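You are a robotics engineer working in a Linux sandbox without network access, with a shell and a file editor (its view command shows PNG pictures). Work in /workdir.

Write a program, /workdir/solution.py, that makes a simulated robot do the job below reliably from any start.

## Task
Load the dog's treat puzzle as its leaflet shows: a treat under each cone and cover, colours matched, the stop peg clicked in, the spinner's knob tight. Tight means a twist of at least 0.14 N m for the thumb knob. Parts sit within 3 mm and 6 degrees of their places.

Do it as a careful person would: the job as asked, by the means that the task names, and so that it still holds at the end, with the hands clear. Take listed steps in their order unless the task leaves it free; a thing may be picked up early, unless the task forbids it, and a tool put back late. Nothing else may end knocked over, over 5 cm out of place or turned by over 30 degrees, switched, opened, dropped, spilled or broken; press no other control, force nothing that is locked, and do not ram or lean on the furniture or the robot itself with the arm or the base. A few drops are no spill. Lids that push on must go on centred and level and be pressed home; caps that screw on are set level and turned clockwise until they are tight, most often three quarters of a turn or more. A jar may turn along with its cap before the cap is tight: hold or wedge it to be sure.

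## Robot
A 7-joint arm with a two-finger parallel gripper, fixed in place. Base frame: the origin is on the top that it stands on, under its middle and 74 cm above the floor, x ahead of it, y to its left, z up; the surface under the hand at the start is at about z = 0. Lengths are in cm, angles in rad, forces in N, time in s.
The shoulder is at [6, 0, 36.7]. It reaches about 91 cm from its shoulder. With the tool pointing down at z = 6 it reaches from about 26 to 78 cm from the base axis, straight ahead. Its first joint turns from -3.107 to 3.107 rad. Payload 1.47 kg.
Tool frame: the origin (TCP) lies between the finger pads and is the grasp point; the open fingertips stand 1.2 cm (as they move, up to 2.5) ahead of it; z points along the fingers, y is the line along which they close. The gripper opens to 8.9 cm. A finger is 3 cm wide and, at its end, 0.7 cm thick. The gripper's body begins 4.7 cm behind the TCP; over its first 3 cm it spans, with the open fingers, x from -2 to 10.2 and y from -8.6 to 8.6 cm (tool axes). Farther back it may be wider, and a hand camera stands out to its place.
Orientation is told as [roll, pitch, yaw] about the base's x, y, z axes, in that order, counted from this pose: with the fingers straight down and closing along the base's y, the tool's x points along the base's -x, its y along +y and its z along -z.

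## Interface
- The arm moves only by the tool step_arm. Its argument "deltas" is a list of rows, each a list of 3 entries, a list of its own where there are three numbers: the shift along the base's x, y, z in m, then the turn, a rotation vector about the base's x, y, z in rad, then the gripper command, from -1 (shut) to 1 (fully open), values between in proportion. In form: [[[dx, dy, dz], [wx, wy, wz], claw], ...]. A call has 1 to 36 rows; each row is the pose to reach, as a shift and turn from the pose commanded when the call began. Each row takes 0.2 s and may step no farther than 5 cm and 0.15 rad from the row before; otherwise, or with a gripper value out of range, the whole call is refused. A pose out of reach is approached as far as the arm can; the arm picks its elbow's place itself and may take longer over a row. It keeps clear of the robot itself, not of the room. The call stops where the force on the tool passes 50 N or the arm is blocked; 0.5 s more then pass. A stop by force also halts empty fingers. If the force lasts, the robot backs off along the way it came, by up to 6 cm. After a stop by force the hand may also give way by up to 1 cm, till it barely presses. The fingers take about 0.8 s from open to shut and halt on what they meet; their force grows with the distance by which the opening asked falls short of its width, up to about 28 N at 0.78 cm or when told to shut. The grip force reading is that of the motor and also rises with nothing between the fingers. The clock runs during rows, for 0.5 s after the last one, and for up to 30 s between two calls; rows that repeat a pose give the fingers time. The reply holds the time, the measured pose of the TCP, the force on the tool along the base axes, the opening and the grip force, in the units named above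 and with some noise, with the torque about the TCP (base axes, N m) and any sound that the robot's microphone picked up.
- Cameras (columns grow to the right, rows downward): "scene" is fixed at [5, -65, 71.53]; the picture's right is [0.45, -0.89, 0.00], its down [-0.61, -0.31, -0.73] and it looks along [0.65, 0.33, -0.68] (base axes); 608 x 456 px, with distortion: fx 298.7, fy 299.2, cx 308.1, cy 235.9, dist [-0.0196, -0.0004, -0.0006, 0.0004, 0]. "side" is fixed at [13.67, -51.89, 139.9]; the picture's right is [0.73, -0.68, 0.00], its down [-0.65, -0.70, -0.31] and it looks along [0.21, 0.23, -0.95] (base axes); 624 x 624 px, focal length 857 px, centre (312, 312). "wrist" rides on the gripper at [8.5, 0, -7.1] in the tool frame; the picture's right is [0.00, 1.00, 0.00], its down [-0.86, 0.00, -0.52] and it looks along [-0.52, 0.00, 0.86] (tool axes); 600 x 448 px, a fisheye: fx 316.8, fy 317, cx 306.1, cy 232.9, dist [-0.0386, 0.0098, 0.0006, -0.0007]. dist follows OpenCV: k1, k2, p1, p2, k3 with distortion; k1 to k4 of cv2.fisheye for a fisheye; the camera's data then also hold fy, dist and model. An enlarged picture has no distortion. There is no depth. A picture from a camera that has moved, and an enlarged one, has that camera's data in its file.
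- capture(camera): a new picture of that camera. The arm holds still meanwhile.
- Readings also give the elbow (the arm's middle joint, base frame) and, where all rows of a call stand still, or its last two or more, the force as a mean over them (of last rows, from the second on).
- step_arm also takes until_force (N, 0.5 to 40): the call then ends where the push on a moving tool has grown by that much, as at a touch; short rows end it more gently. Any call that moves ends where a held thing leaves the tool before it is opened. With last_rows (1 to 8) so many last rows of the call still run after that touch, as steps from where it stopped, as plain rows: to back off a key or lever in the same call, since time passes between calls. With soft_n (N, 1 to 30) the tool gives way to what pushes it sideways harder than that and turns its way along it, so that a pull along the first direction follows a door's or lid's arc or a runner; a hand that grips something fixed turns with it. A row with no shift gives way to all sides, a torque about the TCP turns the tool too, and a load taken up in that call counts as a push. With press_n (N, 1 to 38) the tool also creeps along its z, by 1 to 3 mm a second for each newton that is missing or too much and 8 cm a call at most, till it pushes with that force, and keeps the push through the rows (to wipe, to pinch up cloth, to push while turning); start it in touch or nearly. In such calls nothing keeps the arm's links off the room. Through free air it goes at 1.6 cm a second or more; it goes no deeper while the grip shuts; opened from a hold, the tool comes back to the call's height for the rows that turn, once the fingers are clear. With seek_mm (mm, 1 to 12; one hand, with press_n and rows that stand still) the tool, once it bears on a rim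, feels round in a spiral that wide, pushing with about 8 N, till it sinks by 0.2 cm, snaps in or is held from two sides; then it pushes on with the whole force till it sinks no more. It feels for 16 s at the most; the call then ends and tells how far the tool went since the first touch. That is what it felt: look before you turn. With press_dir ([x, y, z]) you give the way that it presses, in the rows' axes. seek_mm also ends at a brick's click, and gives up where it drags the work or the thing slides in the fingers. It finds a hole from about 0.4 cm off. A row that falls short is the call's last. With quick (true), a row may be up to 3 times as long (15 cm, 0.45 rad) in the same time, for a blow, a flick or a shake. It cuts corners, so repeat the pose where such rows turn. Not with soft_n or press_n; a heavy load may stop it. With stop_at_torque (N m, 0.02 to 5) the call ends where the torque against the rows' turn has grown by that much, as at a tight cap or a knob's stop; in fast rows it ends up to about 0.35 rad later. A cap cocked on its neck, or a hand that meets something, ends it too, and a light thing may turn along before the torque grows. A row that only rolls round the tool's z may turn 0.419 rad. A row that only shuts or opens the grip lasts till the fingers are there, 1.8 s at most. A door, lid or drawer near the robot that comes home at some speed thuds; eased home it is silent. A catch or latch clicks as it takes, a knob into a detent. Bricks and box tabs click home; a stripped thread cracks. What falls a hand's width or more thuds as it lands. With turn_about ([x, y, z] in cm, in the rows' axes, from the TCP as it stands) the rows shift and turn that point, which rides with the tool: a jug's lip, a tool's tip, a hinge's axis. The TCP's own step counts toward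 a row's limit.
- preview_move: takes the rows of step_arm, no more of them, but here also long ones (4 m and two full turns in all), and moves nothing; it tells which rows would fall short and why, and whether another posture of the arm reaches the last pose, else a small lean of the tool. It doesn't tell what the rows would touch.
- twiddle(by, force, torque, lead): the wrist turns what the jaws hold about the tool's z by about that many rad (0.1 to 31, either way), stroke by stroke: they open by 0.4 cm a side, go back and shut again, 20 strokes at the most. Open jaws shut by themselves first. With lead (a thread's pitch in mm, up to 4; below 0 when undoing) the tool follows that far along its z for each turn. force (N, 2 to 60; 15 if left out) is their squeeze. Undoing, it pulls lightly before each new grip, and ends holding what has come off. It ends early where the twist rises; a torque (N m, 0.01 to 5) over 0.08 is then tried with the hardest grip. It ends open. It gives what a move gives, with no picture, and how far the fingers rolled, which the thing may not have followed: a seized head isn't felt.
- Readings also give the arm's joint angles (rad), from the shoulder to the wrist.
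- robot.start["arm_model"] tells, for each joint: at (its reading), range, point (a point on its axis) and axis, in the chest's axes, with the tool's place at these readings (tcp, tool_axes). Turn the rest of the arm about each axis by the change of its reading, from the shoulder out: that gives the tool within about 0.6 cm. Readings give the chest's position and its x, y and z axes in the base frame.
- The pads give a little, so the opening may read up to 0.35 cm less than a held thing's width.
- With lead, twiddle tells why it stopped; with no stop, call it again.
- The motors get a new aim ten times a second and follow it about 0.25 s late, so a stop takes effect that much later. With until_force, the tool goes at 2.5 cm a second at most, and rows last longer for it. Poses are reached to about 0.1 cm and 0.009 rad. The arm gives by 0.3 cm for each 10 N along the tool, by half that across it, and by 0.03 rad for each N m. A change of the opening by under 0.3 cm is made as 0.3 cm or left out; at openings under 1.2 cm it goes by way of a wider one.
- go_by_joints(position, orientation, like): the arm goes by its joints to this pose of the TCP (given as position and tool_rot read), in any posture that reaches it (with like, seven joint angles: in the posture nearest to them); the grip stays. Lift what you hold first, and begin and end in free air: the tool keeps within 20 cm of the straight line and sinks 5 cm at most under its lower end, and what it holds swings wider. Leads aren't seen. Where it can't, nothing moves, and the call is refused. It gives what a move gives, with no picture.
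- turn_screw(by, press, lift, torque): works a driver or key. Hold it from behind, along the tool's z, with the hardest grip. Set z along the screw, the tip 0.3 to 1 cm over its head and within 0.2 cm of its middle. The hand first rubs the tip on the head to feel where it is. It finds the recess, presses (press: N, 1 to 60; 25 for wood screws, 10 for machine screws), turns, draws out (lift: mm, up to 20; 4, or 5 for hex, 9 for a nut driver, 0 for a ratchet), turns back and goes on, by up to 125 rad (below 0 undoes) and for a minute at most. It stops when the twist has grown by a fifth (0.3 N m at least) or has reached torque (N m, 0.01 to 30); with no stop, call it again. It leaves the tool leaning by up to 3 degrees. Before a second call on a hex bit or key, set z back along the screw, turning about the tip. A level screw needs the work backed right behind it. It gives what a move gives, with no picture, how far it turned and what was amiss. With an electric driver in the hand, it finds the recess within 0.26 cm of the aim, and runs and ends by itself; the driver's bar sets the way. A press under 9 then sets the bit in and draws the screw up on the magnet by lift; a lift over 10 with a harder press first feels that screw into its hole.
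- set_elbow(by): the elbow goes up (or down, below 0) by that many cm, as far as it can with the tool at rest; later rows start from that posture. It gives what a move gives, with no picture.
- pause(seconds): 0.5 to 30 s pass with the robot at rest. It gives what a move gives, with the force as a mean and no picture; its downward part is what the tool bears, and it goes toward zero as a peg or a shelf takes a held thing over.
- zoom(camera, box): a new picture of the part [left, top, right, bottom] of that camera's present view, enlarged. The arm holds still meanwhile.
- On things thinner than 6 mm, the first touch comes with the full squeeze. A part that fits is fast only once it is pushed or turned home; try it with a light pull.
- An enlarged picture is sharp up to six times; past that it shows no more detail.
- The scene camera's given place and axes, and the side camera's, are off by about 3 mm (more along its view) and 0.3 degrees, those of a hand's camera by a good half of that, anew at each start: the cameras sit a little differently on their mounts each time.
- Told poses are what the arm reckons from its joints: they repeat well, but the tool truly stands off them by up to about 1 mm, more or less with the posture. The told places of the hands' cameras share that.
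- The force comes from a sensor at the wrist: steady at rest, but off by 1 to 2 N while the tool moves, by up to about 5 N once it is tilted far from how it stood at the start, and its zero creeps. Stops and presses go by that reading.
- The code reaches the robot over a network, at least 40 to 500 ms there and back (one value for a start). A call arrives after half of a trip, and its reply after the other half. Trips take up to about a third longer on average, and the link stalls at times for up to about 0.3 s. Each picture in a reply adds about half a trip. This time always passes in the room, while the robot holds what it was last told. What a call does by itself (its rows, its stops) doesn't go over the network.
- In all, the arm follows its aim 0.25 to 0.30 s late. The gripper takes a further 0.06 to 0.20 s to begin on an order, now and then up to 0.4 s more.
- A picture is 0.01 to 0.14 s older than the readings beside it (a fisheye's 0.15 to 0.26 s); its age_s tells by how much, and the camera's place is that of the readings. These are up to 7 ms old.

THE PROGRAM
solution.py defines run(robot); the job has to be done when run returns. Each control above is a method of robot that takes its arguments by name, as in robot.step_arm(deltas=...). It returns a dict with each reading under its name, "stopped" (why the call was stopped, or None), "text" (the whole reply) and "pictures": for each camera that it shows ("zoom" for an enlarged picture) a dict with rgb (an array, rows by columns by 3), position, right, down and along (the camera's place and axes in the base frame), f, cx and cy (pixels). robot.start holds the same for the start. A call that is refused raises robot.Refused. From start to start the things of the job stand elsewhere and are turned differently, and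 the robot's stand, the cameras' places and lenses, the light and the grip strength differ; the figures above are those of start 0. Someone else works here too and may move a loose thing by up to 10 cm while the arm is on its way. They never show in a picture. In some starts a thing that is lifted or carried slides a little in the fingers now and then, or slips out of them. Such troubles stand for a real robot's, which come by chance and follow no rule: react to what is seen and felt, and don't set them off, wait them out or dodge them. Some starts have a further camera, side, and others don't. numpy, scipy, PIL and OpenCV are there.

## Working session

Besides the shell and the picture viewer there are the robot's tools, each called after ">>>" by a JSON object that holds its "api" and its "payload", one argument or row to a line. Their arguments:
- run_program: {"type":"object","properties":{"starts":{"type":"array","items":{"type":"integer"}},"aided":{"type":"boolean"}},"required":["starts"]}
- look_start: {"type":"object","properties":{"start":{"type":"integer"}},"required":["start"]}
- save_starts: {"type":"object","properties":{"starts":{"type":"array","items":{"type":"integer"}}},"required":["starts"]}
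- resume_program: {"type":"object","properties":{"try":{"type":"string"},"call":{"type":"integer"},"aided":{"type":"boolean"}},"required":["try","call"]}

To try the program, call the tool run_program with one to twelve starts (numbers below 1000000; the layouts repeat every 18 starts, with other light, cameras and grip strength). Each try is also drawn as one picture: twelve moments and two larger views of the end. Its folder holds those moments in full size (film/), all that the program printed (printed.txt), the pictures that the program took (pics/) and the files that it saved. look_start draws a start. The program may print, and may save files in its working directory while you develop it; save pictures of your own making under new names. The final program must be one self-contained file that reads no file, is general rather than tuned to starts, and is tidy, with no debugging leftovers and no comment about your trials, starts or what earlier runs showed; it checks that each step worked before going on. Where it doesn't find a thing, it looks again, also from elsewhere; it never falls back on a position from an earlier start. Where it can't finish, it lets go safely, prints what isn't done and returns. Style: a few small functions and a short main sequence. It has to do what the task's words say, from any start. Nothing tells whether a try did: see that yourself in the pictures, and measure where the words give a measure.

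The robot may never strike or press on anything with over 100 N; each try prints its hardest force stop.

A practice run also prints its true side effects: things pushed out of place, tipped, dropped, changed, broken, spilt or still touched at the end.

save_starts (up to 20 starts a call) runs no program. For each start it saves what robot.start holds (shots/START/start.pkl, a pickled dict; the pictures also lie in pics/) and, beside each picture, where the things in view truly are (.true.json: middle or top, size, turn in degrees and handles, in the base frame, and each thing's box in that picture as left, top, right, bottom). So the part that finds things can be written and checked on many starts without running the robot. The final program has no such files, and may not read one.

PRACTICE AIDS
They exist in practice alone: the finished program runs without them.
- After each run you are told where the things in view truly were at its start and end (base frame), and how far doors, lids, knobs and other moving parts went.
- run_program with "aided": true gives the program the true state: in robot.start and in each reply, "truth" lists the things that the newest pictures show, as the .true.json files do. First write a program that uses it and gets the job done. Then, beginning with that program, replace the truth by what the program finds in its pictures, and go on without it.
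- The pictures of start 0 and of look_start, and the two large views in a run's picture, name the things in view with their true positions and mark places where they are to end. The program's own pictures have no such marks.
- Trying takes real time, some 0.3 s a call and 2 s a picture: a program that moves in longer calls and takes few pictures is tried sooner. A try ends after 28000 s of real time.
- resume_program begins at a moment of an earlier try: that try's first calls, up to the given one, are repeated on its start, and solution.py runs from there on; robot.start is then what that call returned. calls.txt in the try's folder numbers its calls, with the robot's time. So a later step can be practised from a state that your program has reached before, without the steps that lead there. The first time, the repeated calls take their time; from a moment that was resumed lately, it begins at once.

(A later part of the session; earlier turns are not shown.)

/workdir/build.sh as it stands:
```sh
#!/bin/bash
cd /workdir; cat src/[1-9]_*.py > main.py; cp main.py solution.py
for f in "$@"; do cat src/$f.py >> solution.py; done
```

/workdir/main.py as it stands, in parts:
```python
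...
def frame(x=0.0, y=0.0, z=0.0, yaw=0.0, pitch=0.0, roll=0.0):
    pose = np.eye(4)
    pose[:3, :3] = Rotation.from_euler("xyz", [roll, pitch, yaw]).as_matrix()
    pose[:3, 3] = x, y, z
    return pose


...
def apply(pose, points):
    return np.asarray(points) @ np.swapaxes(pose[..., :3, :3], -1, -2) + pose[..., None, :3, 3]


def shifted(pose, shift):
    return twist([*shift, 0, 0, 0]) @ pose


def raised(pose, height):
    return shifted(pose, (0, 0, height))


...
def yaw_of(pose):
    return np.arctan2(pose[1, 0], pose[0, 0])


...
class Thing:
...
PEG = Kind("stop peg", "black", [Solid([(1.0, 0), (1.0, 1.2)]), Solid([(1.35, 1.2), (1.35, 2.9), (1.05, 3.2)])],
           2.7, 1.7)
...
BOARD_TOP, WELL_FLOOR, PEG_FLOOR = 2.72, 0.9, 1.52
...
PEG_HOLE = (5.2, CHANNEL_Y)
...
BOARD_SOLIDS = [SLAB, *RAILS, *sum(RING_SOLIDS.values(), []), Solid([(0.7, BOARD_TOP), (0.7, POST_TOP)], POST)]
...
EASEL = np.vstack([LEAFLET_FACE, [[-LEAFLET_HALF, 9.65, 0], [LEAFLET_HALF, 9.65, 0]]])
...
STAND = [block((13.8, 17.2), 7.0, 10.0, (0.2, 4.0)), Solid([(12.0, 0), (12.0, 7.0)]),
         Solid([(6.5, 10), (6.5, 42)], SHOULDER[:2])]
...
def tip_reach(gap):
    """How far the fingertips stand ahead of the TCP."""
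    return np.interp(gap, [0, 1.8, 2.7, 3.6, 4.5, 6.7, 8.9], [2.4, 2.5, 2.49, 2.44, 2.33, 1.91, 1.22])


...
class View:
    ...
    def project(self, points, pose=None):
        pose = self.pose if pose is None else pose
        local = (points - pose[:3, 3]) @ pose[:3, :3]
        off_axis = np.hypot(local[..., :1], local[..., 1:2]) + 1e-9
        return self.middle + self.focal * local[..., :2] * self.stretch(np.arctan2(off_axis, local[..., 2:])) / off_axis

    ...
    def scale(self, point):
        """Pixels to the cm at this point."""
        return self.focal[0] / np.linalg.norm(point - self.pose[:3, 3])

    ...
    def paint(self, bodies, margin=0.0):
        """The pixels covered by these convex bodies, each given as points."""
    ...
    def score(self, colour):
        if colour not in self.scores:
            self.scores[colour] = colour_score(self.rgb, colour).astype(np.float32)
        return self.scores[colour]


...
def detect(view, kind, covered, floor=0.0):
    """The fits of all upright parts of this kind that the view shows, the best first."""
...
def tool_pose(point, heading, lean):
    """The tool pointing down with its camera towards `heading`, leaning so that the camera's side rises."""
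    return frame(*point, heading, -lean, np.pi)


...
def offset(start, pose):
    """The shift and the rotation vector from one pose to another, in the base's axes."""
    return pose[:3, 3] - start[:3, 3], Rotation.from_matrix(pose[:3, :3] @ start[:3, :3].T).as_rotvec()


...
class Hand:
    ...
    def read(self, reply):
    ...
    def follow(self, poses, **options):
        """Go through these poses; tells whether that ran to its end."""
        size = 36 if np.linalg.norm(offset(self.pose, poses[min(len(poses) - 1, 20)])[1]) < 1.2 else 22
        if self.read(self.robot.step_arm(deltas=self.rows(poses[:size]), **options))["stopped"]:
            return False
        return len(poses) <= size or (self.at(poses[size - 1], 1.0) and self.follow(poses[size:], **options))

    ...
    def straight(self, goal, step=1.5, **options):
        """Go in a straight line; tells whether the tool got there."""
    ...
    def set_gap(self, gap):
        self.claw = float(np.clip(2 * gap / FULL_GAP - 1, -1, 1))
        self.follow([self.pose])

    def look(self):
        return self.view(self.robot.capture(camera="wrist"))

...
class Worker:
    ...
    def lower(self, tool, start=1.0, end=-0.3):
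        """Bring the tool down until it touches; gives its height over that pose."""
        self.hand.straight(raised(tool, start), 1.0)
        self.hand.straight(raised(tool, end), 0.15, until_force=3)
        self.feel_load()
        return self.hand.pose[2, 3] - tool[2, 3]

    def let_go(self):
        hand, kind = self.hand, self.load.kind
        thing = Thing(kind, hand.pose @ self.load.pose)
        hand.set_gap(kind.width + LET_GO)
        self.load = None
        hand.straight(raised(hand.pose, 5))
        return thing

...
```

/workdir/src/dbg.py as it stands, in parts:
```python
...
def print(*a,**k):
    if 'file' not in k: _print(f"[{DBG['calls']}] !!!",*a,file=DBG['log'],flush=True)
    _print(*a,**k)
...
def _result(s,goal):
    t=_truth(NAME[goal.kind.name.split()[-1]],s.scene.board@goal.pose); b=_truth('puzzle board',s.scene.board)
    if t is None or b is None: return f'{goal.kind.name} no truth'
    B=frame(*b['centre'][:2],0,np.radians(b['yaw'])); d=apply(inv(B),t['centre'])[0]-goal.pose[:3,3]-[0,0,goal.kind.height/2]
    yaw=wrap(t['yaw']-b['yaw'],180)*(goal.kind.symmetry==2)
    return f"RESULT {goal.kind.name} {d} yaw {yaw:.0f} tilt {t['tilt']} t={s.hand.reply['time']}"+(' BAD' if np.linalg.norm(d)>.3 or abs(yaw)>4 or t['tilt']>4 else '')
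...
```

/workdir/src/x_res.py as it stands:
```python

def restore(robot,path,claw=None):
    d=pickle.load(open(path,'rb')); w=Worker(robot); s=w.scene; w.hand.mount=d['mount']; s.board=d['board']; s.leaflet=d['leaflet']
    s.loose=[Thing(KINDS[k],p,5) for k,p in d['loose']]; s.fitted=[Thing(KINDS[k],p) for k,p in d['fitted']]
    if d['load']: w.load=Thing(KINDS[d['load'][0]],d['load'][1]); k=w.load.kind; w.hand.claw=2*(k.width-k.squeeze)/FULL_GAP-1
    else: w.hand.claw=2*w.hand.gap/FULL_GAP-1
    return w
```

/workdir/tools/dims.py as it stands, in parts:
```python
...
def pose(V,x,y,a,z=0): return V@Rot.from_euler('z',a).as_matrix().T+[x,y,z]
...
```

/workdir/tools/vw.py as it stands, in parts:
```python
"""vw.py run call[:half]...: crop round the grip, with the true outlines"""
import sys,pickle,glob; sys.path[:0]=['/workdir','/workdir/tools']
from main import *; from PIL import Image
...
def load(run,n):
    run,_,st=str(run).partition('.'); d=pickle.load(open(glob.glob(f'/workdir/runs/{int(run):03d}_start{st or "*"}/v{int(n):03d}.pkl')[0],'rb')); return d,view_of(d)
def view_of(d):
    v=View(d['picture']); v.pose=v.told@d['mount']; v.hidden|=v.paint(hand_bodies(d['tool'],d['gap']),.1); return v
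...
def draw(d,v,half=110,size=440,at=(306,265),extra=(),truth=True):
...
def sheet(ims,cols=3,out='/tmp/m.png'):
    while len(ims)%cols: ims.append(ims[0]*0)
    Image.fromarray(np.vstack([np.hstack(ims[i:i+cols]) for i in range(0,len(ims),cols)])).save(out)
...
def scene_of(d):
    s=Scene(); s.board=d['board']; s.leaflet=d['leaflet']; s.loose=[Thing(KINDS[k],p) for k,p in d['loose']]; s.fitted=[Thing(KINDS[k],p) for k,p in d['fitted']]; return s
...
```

>>> {"api": "resume_program", "payload": {
  "try": "019_start3",
  "call": 153,
  "aided": true
}}

```text
start 3: the program ran to its end; ended at 289 s after 7 calls; force stops 0; side effects: none; picture: runs/020_start3/film.png
truly, at the start (base frame, cm): puzzle board middle [52.9, -16.3, 2.8], turned -42.0 degrees; liver treat middle [29.9, -19.1, 0.8], turned -34.0 degrees; liver treat middle [25.4, -4.3, 0.8], turned -26.0 degrees; liver treat middle [24.4, -16.1, 0.8], turned 13.0 degrees; liver treat middle [27.8, -11.0, 0.8], turned 40.0 degrees; liver treat middle [34.9, -5.6, 0.8], turned 90.0 degrees; wooden cone middle [32.9, 14.1, 2.6], turned -45.0 degrees; wooden cone middle [35.6, 21.1, 2.6], turned -30.0 degrees; wooden cone middle [43.2, 9.5, 2.6], turned -43.0 degrees; sliding cover middle [57.9, -45.8, 1.7], turned -81.0 degrees; sliding cover middle [64.5, -37.1, 1.7], turned -66.0 degrees; bone spinner middle [81.6, -27.1, 0.8], turned -28.0 degrees; stop peg middle [70.1, -27.2, 1.6], turned -15.0 degrees; thumb knob middle [70.6, -43.4, 1.4], turned -82.0 degrees; puzzle leaflet middle [80.8, -4.0, 13.3], turned -44.0 degrees
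truly, at the end (base frame, cm): puzzle board middle [52.5, -16.3, 2.8], turned -43.0 degrees; liver treat middle [45.8, -18.3, 1.7], turned 50.0 degrees; liver treat middle [48.3, -10.5, 1.7], turned -24.0 degrees; liver treat middle [48.8, -3.4, 1.7], turned 57.0 degrees; liver treat middle [40.0, -13.1, 1.7], turned 100.0 degrees; liver treat middle [55.4, -9.6, 1.7], turned 87.0 degrees; wooden cone middle [32.9, 14.1, 2.6], turned -45.0 degrees; wooden cone middle [35.6, 21.1, 2.6], turned -30.0 degrees; wooden cone middle [43.2, 9.5, 2.6], turned -43.0 degrees; sliding cover middle [40.0, -13.0, 4.4], turned -43.0 degrees; sliding cover middle [45.8, -18.4, 4.4], turned -43.0 degrees; bone spinner middle [81.6, -27.1, 0.8], turned -28.0 degrees; stop peg middle [52.0, -24.3, 3.6], turned 61.0 degrees; thumb knob middle [70.6, -43.4, 1.4], turned -82.0 degrees; puzzle leaflet middle [80.8, -4.0, 13.3], turned -44.0 degrees
['stopped', 'text', 'time', 'position', 'tool_rot', 'contact_force', 'moment', 'finger_gap', 'grasp_force', 'joint angles', 'elbow', "joints allow a turn about the tool's z of", 'chest position', 'chest axes', 'stopped in row 8', 'truth', 'pictures', 'arm_model']
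10 [-0.11 -0.04 -0.6 ] [-0.    0.08  0.52] [1.6, -0.5, 0.3] [-0.07, 0.12, 0.01] ['the tool went since the first touch: [-0.12, -0.06, -0.6]', 'stopped in row 8: it sank and bears again, or is held from two sides; the commanded pose is now the measured one']
20 [-0.46 -0.03 -0.67] [-0.53 -2.14  0.73] [0.3, 0.5, 2.6] [0.0, 0.17, 0.0] ['the tool went since the first touch: [-0.36, 0.02, -0.07]', 'stopped in row 8: it sank and bears again, or is held from two sides; the commanded pose is now the measured one']
30 [-0.61  0.11 -0.73] [-1.97 -3.77  1.11] [0.5, 0.0, 1.3] [0.0, 0.15, 0.0] ['the tool went since the first touch: [-0.15, 0.11, -0.06]', 'stopped in row 8: it sank and bears again, or is held from two sides; the commanded pose is now the measured one']
38 [-0.83  0.19 -1.43] [-3.18 -4.84  0.71] [-1.1, 0.6, 3.2] [0.0, 0.19, -0.04] ['the tool went since the first touch: [-0.22, 0.09, -0.71]', 'stopped in row 8: it sank and bears again, or is held from two sides; the commanded pose is now the measured one']
RESULT stop peg [-0.11  0.01  0.48] yaw -0 tilt 6 t=289.2 BAD
```

```bash
cd /workdir && cat > src/x_t.py <<'E'

def run(robot):
    w=restore(robot,'/workdir/runs/019_start3/v151.pkl'); h=w.hand; p0=h.pose; s=w.scene; G=Thing(PEG,frame(*PEG_HOLE,PEG_FLOOR))
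    def st(n): print(n,offset(p0,h.pose)[0],np.degrees(offset(p0,h.pose)[1]),h.reply['contact_force'],h.reply['moment'],[l[:60] for l in h.reply['text'].split('\n') if l.split(':')[0] not in ('time','position','tool_rot','contact_force','moment','finger_gap','grasp_force','joint angles','elbow','chest position','chest axes','mean force',"joints allow a turn about the tool's z of")])
    for f in (6,12):
        h.follow([h.pose]*8,press_n=f,press_dir=[0,0,-1]); st(f)
    w.let_go(); h.look(); print(_result(w,G))
    h.set_gap(0.3); print('gap',h.gap)
    top=apply(s.board@G.pose,[0,0,PEG.height+tip_reach(h.gap)])[0]; p0=tool_pose(top,yaw_of(h.pose),0)
    print(w.lower(p0,1.5)); st('touch')
    for i in range(12):
        h.follow([raised(h.pose,-.05*k) for k in (1,2,3,3,3)]); st(i)
        if 'snap' in h.reply['text'] or h.reply['stopped']: print(list(h.reply)); break
    h.straight(raised(h.pose,5)); h.set_gap(4); h.look(); print(_result(w,G))
E
./build.sh dbg x_res x_t
```

```text
(no output)
```

>>> {"api": "resume_program", "payload": {
  "try": "019_start3",
  "call": 153,
  "aided": true
}}

```text
start 3: the program ran to its end; ended at 295 s after 23 calls; force stops 0; side effects: none; picture: runs/021_start3/film.png
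truly, at the start (base frame, cm): puzzle board middle [52.9, -16.3, 2.8], turned -42.0 degrees; liver treat middle [29.9, -19.1, 0.8], turned -34.0 degrees; liver treat middle [25.4, -4.3, 0.8], turned -26.0 degrees; liver treat middle [24.4, -16.1, 0.8], turned 13.0 degrees; liver treat middle [27.8, -11.0, 0.8], turned 40.0 degrees; liver treat middle [34.9, -5.6, 0.8], turned 90.0 degrees; wooden cone middle [32.9, 14.1, 2.6], turned -45.0 degrees; wooden cone middle [35.6, 21.1, 2.6], turned -30.0 degrees; wooden cone middle [43.2, 9.5, 2.6], turned -43.0 degrees; sliding cover middle [57.9, -45.8, 1.7], turned -81.0 degrees; sliding cover middle [64.5, -37.1, 1.7], turned -66.0 degrees; bone spinner middle [81.6, -27.1, 0.8], turned -28.0 degrees; stop peg middle [70.1, -27.2, 1.6], turned -15.0 degrees; thumb knob middle [70.6, -43.4, 1.4], turned -82.0 degrees; puzzle leaflet middle [80.8, -4.0, 13.3], turned -44.0 degrees
truly, at the end (base frame, cm): puzzle board middle [52.9, -16.3, 2.8], turned -42.0 degrees; liver treat middle [48.6, -10.6, 1.7], turned -23.0 degrees; liver treat middle [49.0, -3.5, 1.7], turned 58.0 degrees; liver treat middle [55.6, -9.6, 1.7], turned 88.0 degrees; wooden cone middle [32.9, 14.1, 2.6], turned -45.0 degrees; wooden cone middle [35.6, 21.1, 2.6], turned -30.0 degrees; wooden cone middle [43.2, 9.5, 2.6], turned -43.0 degrees; sliding cover middle [40.2, -13.2, 4.4], turned -42.0 degrees; sliding cover middle [46.2, -18.5, 4.4], turned -42.0 degrees; bone spinner middle [81.6, -27.1, 0.8], turned -28.0 degrees; stop peg middle [51.0, -26.0, 4.0], turned 140.0 degrees; thumb knob middle [70.6, -43.4, 1.4], turned -82.0 degrees; puzzle leaflet middle [80.8, -4.0, 13.3], turned -44.0 degrees
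6 [0.01 0.   0.  ] [ 0.04  0.04 -0.  ] [-2.4, 0.9, 6.7] [0.07, 0.22, 0.03] []
12 [ 0.02 -0.01  0.  ] [0.07 0.17 0.06] [-4.3, 1.0, 10.8] [0.17, 0.32, 0.05] []
RESULT stop peg [-0.04 -2.07  0.98] yaw 0 tilt 90 t=267.1 BAD
gap 0.32
0.33222222222222264
touch [ 0.1  -0.02  0.33] [ 0.3  -0.27  0.  ] [1.5, 0.3, 0.4] [-0.03, 0.22, 0.01] ['stopped in row 12: the force on the tool changed by as much ']
0 [ 0.03 -0.01  0.27] [ 0.3  -0.27  0.  ] [1.2, 0.2, 2.1] [0.02, 0.21, 0.01] []
1 [0.12 0.03 0.25] [ 0.22 -0.35  0.06] [1.3, 1.4, 6.0] [-0.03, 0.26, -0.02] []
2 [0.15 0.06 0.24] [ 0.14 -0.44  0.11] [1.3, 1.6, 7.5] [0.01, 0.25, -0.01] []
3 [0.2  0.06 0.22] [ 0.11 -0.48  0.11] [1.5, 2.0, 8.9] [0.0, 0.27, -0.02] []
4 [0.32 0.21 0.19] [ 0.15 -0.52  0.17] [2.3, 3.4, 10.2] [-0.03, 0.28, -0.02] []
5 [0.44 0.37 0.11] [ 0.2  -0.72  0.28] [3.2, 5.3, 11.9] [-0.05, 0.22, -0.04] []
6 [0.48 0.41 0.07] [ 0.2  -0.72  0.28] [3.6, 5.7, 12.9] [-0.01, 0.23, -0.04] []
7 [ 0.61  0.58 -0.07] [ 0.33 -0.83  0.4 ] [5.0, 7.4, 13.4] [0.03, 0.19, -0.05] []
8 [ 0.68  0.63 -0.14] [ 0.34 -1.    0.45] [5.5, 8.2, 14.9] [0.05, 0.22, -0.06] []
9 [ 0.7   0.61 -0.14] [ 0.24 -0.76  0.4 ] [2.8, 8.3, 18.5] [0.05, 0.3, -0.09] []
10 [ 0.73  0.6  -0.14] [ 0.28 -0.63  0.4 ] [2.2, 8.8, 20.4] [0.04, 0.36, -0.11] []
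11 [ 0.74  0.6  -0.14] [ 0.08 -0.77  0.4 ] [1.5, 8.6, 23.8] [0.0, 0.4, -0.11] []
RESULT stop peg [-0.12 -2.28  0.88] yaw 0 tilt 90 t=294.6 BAD
```

```bash
cd /workdir && grep -h "RESULT stop" runs/019*/log.txt; python3 - <<'E'
p='/workdir/src/x_t.py'; s=open(p).read()
s=s.replace('''    for f in (6,12):
        h.follow([h.pose]*8,press_n=f,press_dir=[0,0,-1]); st(f)
''','''    h.follow([h.pose]*8,press_n=8,press_dir=[0,0,-1],seek_mm=3); st('seek')
''')
open(p,'w').write(s)
E
./build.sh dbg x_res x_t
```

```text
[153] confirm: RESULT stop peg [-0.02  0.09 -0.02] yaw -0 tilt 0 t=278.4
[154] confirm: RESULT stop peg [-0.09  0.01 -0.02] yaw 0 tilt 1 t=266.3
[162] confirm: RESULT stop peg [-0.01 -0.16  0.58] yaw -0 tilt 5 t=276.2 BAD
[154] confirm: RESULT stop peg [ 0.03  0.01 -0.02] yaw 0 tilt 0 t=263.2
```

>>> {"api": "resume_program", "payload": {
  "try": "019_start3",
  "call": 153,
  "aided": true
}}

```text
start 3: the program ran to its end; ended at 295 s after 22 calls; force stops 0; side effects: none; picture: runs/022_start3/film.png
truly, at the start (base frame, cm): puzzle board middle [52.9, -16.3, 2.8], turned -42.0 degrees; liver treat middle [29.9, -19.1, 0.8], turned -34.0 degrees; liver treat middle [25.4, -4.3, 0.8], turned -26.0 degrees; liver treat middle [24.4, -16.1, 0.8], turned 13.0 degrees; liver treat middle [27.8, -11.0, 0.8], turned 40.0 degrees; liver treat middle [34.9, -5.6, 0.8], turned 90.0 degrees; wooden cone middle [32.9, 14.1, 2.6], turned -45.0 degrees; wooden cone middle [35.6, 21.1, 2.6], turned -30.0 degrees; wooden cone middle [43.2, 9.5, 2.6], turned -43.0 degrees; sliding cover middle [57.9, -45.8, 1.7], turned -81.0 degrees; sliding cover middle [64.5, -37.1, 1.7], turned -66.0 degrees; bone spinner middle [81.6, -27.1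, 0.8], turned -28.0 degrees; stop peg middle [70.1, -27.2, 1.6], turned -15.0 degrees; thumb knob middle [70.6, -43.4, 1.4], turned -82.0 degrees; puzzle leaflet middle [80.8, -4.0, 13.3], turned -44.0 degrees
truly, at the end (base frame, cm): puzzle board middle [52.9, -16.3, 2.8], turned -42.0 degrees; liver treat middle [48.6, -10.6, 1.7], turned -23.0 degrees; liver treat middle [49.0, -3.4, 1.7], turned 58.0 degrees; liver treat middle [55.6, -9.6, 1.7], turned 88.0 degrees; wooden cone middle [32.9, 14.1, 2.6], turned -45.0 degrees; wooden cone middle [35.6, 21.1, 2.6], turned -30.0 degrees; wooden cone middle [43.2, 9.5, 2.6], turned -43.0 degrees; sliding cover middle [40.2, -13.2, 4.4], turned -42.0 degrees; sliding cover middle [46.2, -18.5, 4.4], turned -42.0 degrees; bone spinner middle [81.6, -27.1, 0.8], turned -28.0 degrees; stop peg middle [52.6, -24.4, 3.6], turned 62.0 degrees; thumb knob middle [70.6, -43.4, 1.4], turned -82.0 degrees; puzzle leaflet middle [80.8, -4.0, 13.3], turned -44.0 degrees
seek [-0.12 -0.03 -0.61] [-0.11 -0.21  0.63] [1.5, -0.2, 0.2] [-0.09, 0.15, 0.0] ['the tool went since the first touch: [-0.13, -0.05, -0.6]', 'stopped in row 8: it sank and bears again, or is held from t']
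RESULT stop peg [-0.08 -0.09  0.58] yaw -0 tilt 0 t=267.8 BAD
gap 0.32
0.5922222222222233
touch [ 0.07 -0.09  0.59] [ 0.03  0.2  -0.11] [1.2, 0.2, 0.1] [-0.02, 0.15, 0.0] ['stopped in row 9: the force on the tool changed by as much a']
0 [ 0.11 -0.07  0.59] [-0.06  0.28 -0.11] [-0.2, -0.9, 2.5] [0.0, 0.23, 0.01] []
1 [ 0.12 -0.08  0.58] [-0.1   0.24 -0.  ] [-0.6, -0.2, 6.0] [-0.03, 0.25, 0.01] []
2 [ 0.12 -0.08  0.58] [-0.1   0.24 -0.  ] [-1.3, 0.1, 8.0] [-0.03, 0.28, 0.0] []
3 [ 0.17 -0.13  0.54] [-0.1   0.24 -0.  ] [-2.6, -0.2, 11.0] [0.02, 0.29, 0.01] []
4 [ 0.21 -0.16  0.52] [-0.21  0.19 -0.  ] [-2.2, -0.2, 12.6] [-0.02, 0.34, 0.01] []
5 [ 0.24 -0.18  0.52] [-0.14  0.28 -0.  ] [-3.2, 0.3, 14.9] [-0.03, 0.4, 0.01] []
6 [ 0.26 -0.19  0.51] [-0.21  0.19 -0.  ] [-4.1, 0.3, 18.7] [0.0, 0.44, 0.0] []
7 [ 0.28 -0.2   0.5 ] [-0.3   0.27 -0.  ] [-4.9, 0.6, 21.0] [0.02, 0.51, 0.0] []
8 [ 0.33 -0.19  0.49] [-0.22  0.35 -0.  ] [-6.7, 1.0, 25.1] [0.03, 0.56, 0.0] []
9 [ 0.35 -0.2   0.48] [-0.27  0.39 -0.  ] [-7.5, 1.5, 27.2] [0.02, 0.64, 0.0] []
10 [ 0.36 -0.21  0.48] [-0.27  0.39 -0.  ] [-8.6, 1.7, 29.5] [0.05, 0.65, 0.0] []
11 [ 0.38 -0.21  0.47] [-0.58  0.13  0.  ] [-10.9, 2.0, 33.7] [0.1, 0.75, -0.01] []
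RESULT stop peg [-0.   -0.02  0.48] yaw -0 tilt 4 t=294.4 BAD
```

```bash
cd /workdir && python3 - <<'E'
p='/workdir/src/x_t.py'; s=open(p).read()
s=s.replace('''    for i in range(12):
        h.follow([raised(h.pose,-.05*k) for k in (1,2,3,3,3)]); st(i)
        if 'snap' in h.reply['text'] or h.reply['stopped']: print(list(h.reply)); break''','''    zero=np.array(h.reply['contact_force'])
    for i in range(20):
        F=np.array(h.reply['contact_force'])-zero; d=np.array([*(0.03*F[:2]),-.2])
        h.follow([shifted(h.pose,d*k/3) for k in (1,2,3,3,3)]); st(i)
        if 'snap' in h.reply['text'] or h.reply['stopped'] or h.reply['contact_force'][2]>45: print(list(h.reply)); break''')
open(p,'w').write(s)
E
./build.sh dbg x_res x_t
```

```text
(no output)
```

>>> {"api": "resume_program", "payload": {
  "try": "019_start3",
  "call": 153,
  "aided": true
}}

```text
start 3: the program ran to its end; ended at 283 s after 15 calls; force stops 0; side effects: none; picture: runs/023_start3/film.png
truly, at the start (base frame, cm): puzzle board middle [52.9, -16.3, 2.8], turned -42.0 degrees; liver treat middle [29.9, -19.1, 0.8], turned -34.0 degrees; liver treat middle [25.4, -4.3, 0.8], turned -26.0 degrees; liver treat middle [24.4, -16.1, 0.8], turned 13.0 degrees; liver treat middle [27.8, -11.0, 0.8], turned 40.0 degrees; liver treat middle [34.9, -5.6, 0.8], turned 90.0 degrees; wooden cone middle [32.9, 14.1, 2.6], turned -45.0 degrees; wooden cone middle [35.6, 21.1, 2.6], turned -30.0 degrees; wooden cone middle [43.2, 9.5, 2.6], turned -43.0 degrees; sliding cover middle [57.9, -45.8, 1.7], turned -81.0 degrees; sliding cover middle [64.5, -37.1, 1.7], turned -66.0 degrees; bone spinner middle [81.6, -27.1, 0.8], turned -28.0 degrees; stop peg middle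 [70.1, -27.2, 1.6], turned -15.0 degrees; thumb knob middle [70.6, -43.4, 1.4], turned -82.0 degrees; puzzle leaflet middle [80.8, -4.0, 13.3], turned -44.0 degrees
truly, at the end (base frame, cm): puzzle board middle [52.9, -16.3, 2.8], turned -42.0 degrees; liver treat middle [48.6, -10.6, 1.7], turned -23.0 degrees; liver treat middle [49.0, -3.4, 1.7], turned 58.0 degrees; liver treat middle [55.6, -9.6, 1.7], turned 88.0 degrees; wooden cone middle [32.9, 14.1, 2.6], turned -45.0 degrees; wooden cone middle [35.6, 21.1, 2.6], turned -30.0 degrees; wooden cone middle [43.2, 9.5, 2.6], turned -43.0 degrees; sliding cover middle [40.2, -13.2, 4.4], turned -42.0 degrees; sliding cover middle [46.2, -18.5, 4.4], turned -42.0 degrees; bone spinner middle [81.6, -27.1, 0.8], turned -28.0 degrees; stop peg middle [52.6, -24.5, 3.6], turned 62.0 degrees; thumb knob middle [70.6, -43.4, 1.4], turned -82.0 degrees; puzzle leaflet middle [80.8, -4.0, 13.3], turned -44.0 degrees
seek [-0.11 -0.04 -0.59] [-0.04  0.04  0.52] [1.5, -0.6, 0.7] [-0.07, 0.13, 0.01] ['the tool went since the first touch: [-0.12, -0.06, -0.58]', 'stopped in row 8: it sank and bears again, or is held from t']
RESULT stop peg [-0.08 -0.09  0.58] yaw -0 tilt 0 t=266.5 BAD
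gap 0.32
0.6222222222222227
touch [ 0.01 -0.03  0.62] [-0.16 -0.01  0.  ] [1.2, 0.1, 0.4] [0.03, 0.24, 0.01] ['stopped in row 8: the force on the tool changed by as much a']
0 [ 0.03 -0.04  0.62] [-0.16 -0.01  0.  ] [-0.4, 0.2, 4.7] [0.07, 0.28, 0.0] []
1 [ 0.05 -0.03  0.61] [-0.24 -0.01  0.  ] [-1.1, 0.3, 8.0] [0.01, 0.27, 0.0] []
2 [ 0.03 -0.04  0.57] [-0.28 -0.14  0.11] [-0.5, 0.9, 10.6] [0.06, 0.32, 0.01] []
3 [ 0.02 -0.05  0.51] [-0.28 -0.14  0.11] [-1.9, 1.1, 13.0] [0.15, 0.32, 0.0] []
4 [ 0.05 -0.07  0.52] [-0.32 -0.1   0.12] [-0.4, 0.5, 2.9] [-0.02, 0.2, 0.01] ['stopped in row 5: the held thing left the tool; the commande']
['stopped', 'text', 'time', 'position', 'tool_rot', 'contact_force', 'mean force', 'moment', 'finger_gap', 'grasp_force', 'joint angles', 'elbow', "joints allow a turn about the tool's z of", 'chest position', 'chest axes', 'stopped in row 5', 'truth', 'pictures']
RESULT stop peg [ 0.06 -0.09  0.48] yaw -0 tilt 4 t=282.4 BAD
```

```bash
cd /workdir && python3 - <<'E'
p='/workdir/src/x_t.py'; s=open(p).read()
a=s.index("    w.let_go(); h.look()"); b=s.index("    zero=np")
s=s[:a]+s[b:]
s=s.replace("    h.straight(raised(h.pose,5)); h.set_gap(4); h.look()","    h.look(); print(_result(w,G)); h.follow([h.pose]); h.straight(raised(h.pose,0.8)); st('eased'); w.let_go(); h.look()").replace("st(i)","st(i); h.look(); print(_result(w,G))")
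open(p,'w').write(s)
E
./build.sh dbg x_res x_t
```

```text
(no output)
```

>>> {"api": "resume_program", "payload": {
  "try": "019_start3",
  "call": 153,
  "aided": true
}}

```text
start 3: the program ran to its end; ended at 282 s after 23 calls; force stops 0; side effects: none; picture: runs/024_start3/film.png
truly, at the start (base frame, cm): puzzle board middle [52.9, -16.3, 2.8], turned -42.0 degrees; liver treat middle [29.9, -19.1, 0.8], turned -34.0 degrees; liver treat middle [25.4, -4.3, 0.8], turned -26.0 degrees; liver treat middle [24.4, -16.1, 0.8], turned 13.0 degrees; liver treat middle [27.8, -11.0, 0.8], turned 40.0 degrees; liver treat middle [34.9, -5.6, 0.8], turned 90.0 degrees; wooden cone middle [32.9, 14.1, 2.6], turned -45.0 degrees; wooden cone middle [35.6, 21.1, 2.6], turned -30.0 degrees; wooden cone middle [43.2, 9.5, 2.6], turned -43.0 degrees; sliding cover middle [57.9, -45.8, 1.7], turned -81.0 degrees; sliding cover middle [64.5, -37.1, 1.7], turned -66.0 degrees; bone spinner middle [81.6, -27.1, 0.8], turned -28.0 degrees; stop peg middle [70.1, -27.2, 1.6], turned -15.0 degrees; thumb knob middle [70.6, -43.4, 1.4], turned -82.0 degrees; puzzle leaflet middle [80.8, -4.0, 13.3], turned -44.0 degrees
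truly, at the end (base frame, cm): puzzle board middle [52.7, -16.3, 2.8], turned -43.0 degrees; liver treat middle [48.5, -10.6, 1.7], turned -23.0 degrees; liver treat middle [48.9, -3.4, 1.7], turned 57.0 degrees; liver treat middle [55.5, -9.6, 1.7], turned 88.0 degrees; wooden cone middle [32.9, 14.1, 2.6], turned -45.0 degrees; wooden cone middle [35.6, 21.1, 2.6], turned -30.0 degrees; wooden cone middle [43.2, 9.5, 2.6], turned -43.0 degrees; sliding cover middle [40.1, -13.1, 4.4], turned -43.0 degrees; sliding cover middle [46.0, -18.5, 4.4], turned -43.0 degrees; bone spinner middle [81.6, -27.1, 0.8], turned -28.0 degrees; stop peg middle [52.4, -24.4, 3.1], turned 62.0 degrees; thumb knob middle [70.6, -43.4, 1.4], turned -82.0 degrees; puzzle leaflet middle [80.8, -4.0, 13.3], turned -44.0 degrees
seek [-0.11 -0.04 -0.59] [-0.04  0.04  0.52] [1.5, -0.6, 0.7] [-0.07, 0.13, 0.01] ['the tool went since the first touch: [-0.12, -0.06, -0.58]', 'stopped in row 8: it sank and bears again, or is held from t']
0 [-0.1  -0.04 -0.59] [-0.    0.08  0.63] [-0.5, 0.4, 5.0] [-0.05, 0.23, 0.0] []
RESULT stop peg [-0.08 -0.09  0.58] yaw -0 tilt 0 t=265.3 BAD
1 [-0.1  -0.04 -0.6 ] [-0.09  0.08  0.52] [-0.8, 0.4, 8.3] [-0.06, 0.28, 0.0] []
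RESULT stop peg [-0.08 -0.09  0.58] yaw -0 tilt 0 t=267.0 BAD
2 [-0.11 -0.04 -0.64] [-0.09  0.08  0.63] [-2.8, 0.7, 11.9] [-0.03, 0.27, 0.0] []
RESULT stop peg [-0.08 -0.09  0.48] yaw -0 tilt 0 t=268.7 BAD
3 [-0.14 -0.03 -0.66] [-0.19 -0.29  0.63] [-0.4, 0.0, 12.6] [-0.02, 0.16, 0.01] []
RESULT stop peg [-0.08 -0.09  0.48] yaw -0 tilt 0 t=270.3 BAD
4 [-0.12 -0.04 -0.71] [-0.19 -0.29  0.63] [-1.8, 0.4, 16.2] [0.0, 0.22, 0.0] []
RESULT stop peg [-0.08 -0.09  0.48] yaw -0 tilt 0 t=272.0 BAD
5 [-0.13  0.   -0.78] [-0.26 -0.38  0.63] [-2.0, 0.3, 19.7] [0.02, 0.25, 0.01] []
RESULT stop peg [-0.08 -0.09  0.38] yaw -0 tilt 0 t=273.6 BAD
6 [-0.14  0.01 -0.79] [-0.38 -0.51  0.63] [-1.5, 0.0, 21.4] [-0.02, 0.22, 0.01] []
RESULT stop peg [-0.08 -0.09  0.38] yaw -0 tilt 1 t=275.6 BAD
7 [-0.15 -0.03 -1.2 ] [-0.28 -0.75  0.63] [4.0, -0.8, 15.7] [0.0, 0.17, -0.02] ['heard: snap']
RESULT stop peg [-0.08 -0.09 -0.02] yaw -0 tilt 0 t=277.2
['stopped', 'text', 'time', 'position', 'tool_rot', 'contact_force', 'mean force', 'moment', 'finger_gap', 'grasp_force', 'joint angles', 'elbow', "joints allow a turn about the tool's z of", 'chest position', 'chest axes', 'heard', 'truth', 'pictures']
RESULT stop peg [-0.08 -0.09 -0.02] yaw -0 tilt 0 t=277.2
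eased [-0.33  0.   -1.21] [-0.24 -0.78  0.46] [7.7, -2.3, -0.1] [-0.09, -0.1, -0.08] []
RESULT stop peg [ 0.1   0.07 -0.02] yaw -0 tilt 0 t=282.3
```

```bash
cd /workdir
cat > tools/t_peg.py <<'E'
import sys,glob; sys.path[:0]=['/workdir','/workdir/tools']
from vw import *
np.set_printoptions(precision=2,suppress=True,linewidth=170)
ims=[]
for run in sys.argv[1:]:
  for dirn in sorted(glob.glob(f'/workdir/runs/{run}_*')):
    fs=sorted(glob.glob(dirn+'/v*.pkl')); ds=[pickle.load(open(f,'rb')) for f in fs[:8]]; s=scene_of(ds[-1]); mount=ds[-1]['mount']
    for f,d in zip(fs[:3],ds):
        d['mount']=mount; v=view_of(d)
        cov=v.hidden|v.paint([apply(s.board,x.points) for x in BOARD_SOLIDS]+[STAND[0].points,apply(s.leaflet,EASEL)],.2)
        T=[t for t in d['truth'] if 'peg' in t['name']]
        for F in detect(v,PEG,cov):
            true=bool(T) and np.hypot(*(F.pose[:2,3]-T[0]['centre'][:2]))<1.2
            body=[apply(F.pose,x.points) for x in PEG.solids]; ins=v.paint(body); ring=v.paint(body,1.2)&~v.paint(body,.5)
            a,b=np.median(v.rgb[ins],0),np.median(v.rgb[ring],0); sc=v.score('black')
            print(dirn[-10:],f[-7:-4],'TRUE ' if true else 'false',f'{F.share:.2f} {F.hits} {F.error:.3f} sc {v.scale(F.pose[:3,3]):.1f}',a/b,np.percentile(sc[ins],[20,50])-np.percentile(sc[ring],[80,50]))
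            c=v.project(F.pose[None,:3,3]+[0,0,1.5])[0]; im=draw(d,v,30,120,c,truth=False); cv2.putText(im,'T' if true else 'f',(3,15),0,.5,(255,255,0),1); ims.append(im)
sheet(ims[:60],10)
E
OMP_NUM_THREADS=1 python3 tools/t_peg.py 018 019
```

```text
018_start0 004 TRUE  1.00 82 0.043 sc 6.3 [0.69 0.72 0.76] [0.03 0.41]
018_start0 004 false 0.59 46 0.135 sc 6.8 [0.6  0.66 0.78] [-0.66  1.09]
018_start0 004 false 0.53 43 0.170 sc 6.3 [0.73 0.74 0.72] [-1.12  0.23]
018_start0 004 false 0.48 29 0.182 sc 5.0 [0.87 0.86 0.86] [-0.04  0.1 ]
018_start0 004 false 0.47 33 0.208 sc 4.1 [0.98 0.98 0.98] [-0.09  0.01]
018_start0 006 TRUE  0.87 69 0.055 sc 7.5 [0.69 0.73 0.79] [0.22 0.46]
018_start0 006 false 0.57 44 0.149 sc 6.9 [1.26 1.24 1.16] [-1.39 -0.31]
018_start0 006 false 0.52 35 0.184 sc 5.7 [0.8  0.8  0.79] [-0.03  0.17]
018_start0 008 false 0.63 52 0.154 sc 6.3 [0.92 0.92 0.91] [-0.56  0.05]
018_start0 008 false 0.56 45 0.164 sc 6.7 [0.55 0.53 0.57] [-1.01  0.41]
018_start0 008 false 0.46 36 0.180 sc 7.7 [0.79 0.78 0.77] [-1.8   0.16]
018_start0 008 false 0.47 37 0.199 sc 5.3 [0.85 0.86 0.85] [-0.04  0.14]
019_start1 003 TRUE  0.97 77 0.043 sc 6.7 [0.69 0.72 0.75] [0.07 0.37]
019_start1 003 false 0.70 57 0.131 sc 6.2 [0.6  0.53 0.51] [-0.66  0.26]
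019_start1 003 false 0.59 44 0.156 sc 7.0 [0.61 0.6  0.58] [-1.07  0.36]
019_start1 003 false 0.55 45 0.173 sc 6.3 [0.71 0.71 0.7 ] [-0.11  0.25]
019_start1 005 TRUE  0.94 74 0.045 sc 7.5 [0.62 0.65 0.7 ] [0.29 0.48]
019_start1 007 TRUE  1.00 54 0.059 sc 5.3 [0.47 0.49 0.49] [-0.    0.66]
019_start2 004 TRUE  0.75 59 0.100 sc 6.7 [0.85 0.87 0.92] [-0.01  0.23]
019_start2 004 false 0.55 44 0.157 sc 6.6 [1.33 1.3  1.2 ] [-1.36 -0.38]
019_start2 004 false 0.49 38 0.177 sc 6.8 [0.63 0.68 0.71] [-0.07  0.58]
019_start2 004 false 0.58 53 0.179 sc 4.6 [0.79 0.8  0.8 ] [-0.07  0.18]
019_start2 004 false 0.46 38 0.188 sc 5.9 [0.66 0.65 0.64] [-0.17  0.29]
019_start2 004 false 0.50 28 0.197 sc 4.1 [0.94 0.95 0.93] [-0.05  0.03]
019_start2 006 TRUE  0.86 68 0.070 sc 7.4 [0.74 0.78 0.84] [0.22 0.36]
019_start3 004 TRUE  0.73 56 0.105 sc 6.8 [0.79 0.81 0.85] [-0.16  0.29]
019_start3 004 false 0.78 66 0.132 sc 5.3 [0.77 0.77 0.74] [-0.03  0.18]
019_start3 004 false 0.70 57 0.142 sc 6.3 [0.71 0.7  0.69] [-0.08  0.24]
019_start3 004 false 0.54 44 0.169 sc 6.2 [1.92 1.87 1.83] [-1.46 -0.6 ]
019_start3 004 false 0.51 38 0.199 sc 4.6 [0.99 0.96 0.96] [-0.16  0.01]
019_start3 004 false 0.48 44 0.208 sc 4.9 [0.82 0.82 0.83] [-0.08  0.15]
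019_start3 006 TRUE  0.76 60 0.104 sc 7.3 [0.75 0.79 0.86] [0.02 0.36]
019_start3 006 false 0.52 41 0.161 sc 7.3 [0.74 0.74 0.73] [-0.05  0.26]
019_start3 006 false 0.56 33 0.164 sc 5.3 [0.89 0.89 0.9 ] [-0.14  0.08]
019_start3 008 TRUE  0.79 50 0.090 sc 5.7 [0.37 0.36 0.37] [0.14 0.85]
019_start3 008 false 0.73 66 0.139 sc 5.5 [0.6  0.44 0.56] [-0.15  0.39]
019_start3 008 false 0.60 46 0.141 sc 7.1 [0.69 0.66 0.61] [-1.08  0.2 ]
019_start3 008 false 0.46 39 0.187 sc 6.1 [0.94 0.95 0.94] [-0.53  0.07]
019_start3 008 false 0.53 48 0.192 sc 5.6 [0.8  0.79 0.78] [-0.08  0.21]
019_start4 004 TRUE  0.99 78 0.056 sc 6.7 [0.81 0.83 0.86] [0.08 0.28]
019_start4 004 false 0.62 56 0.171 sc 4.8 [0.75 0.76 0.75] [0.02 0.23]
019_start4 006 TRUE  0.97 77 0.051 sc 7.5 [0.67 0.71 0.76] [0.28 0.45]
019_start4 008 false 0.82 65 0.079 sc 7.7 [0.68 0.56 0.83] [0.23 0.48]
019_start4 008 false 0.66 60 0.164 sc 5.4 [0.54 0.54 0.53] [0.12 0.55]
```

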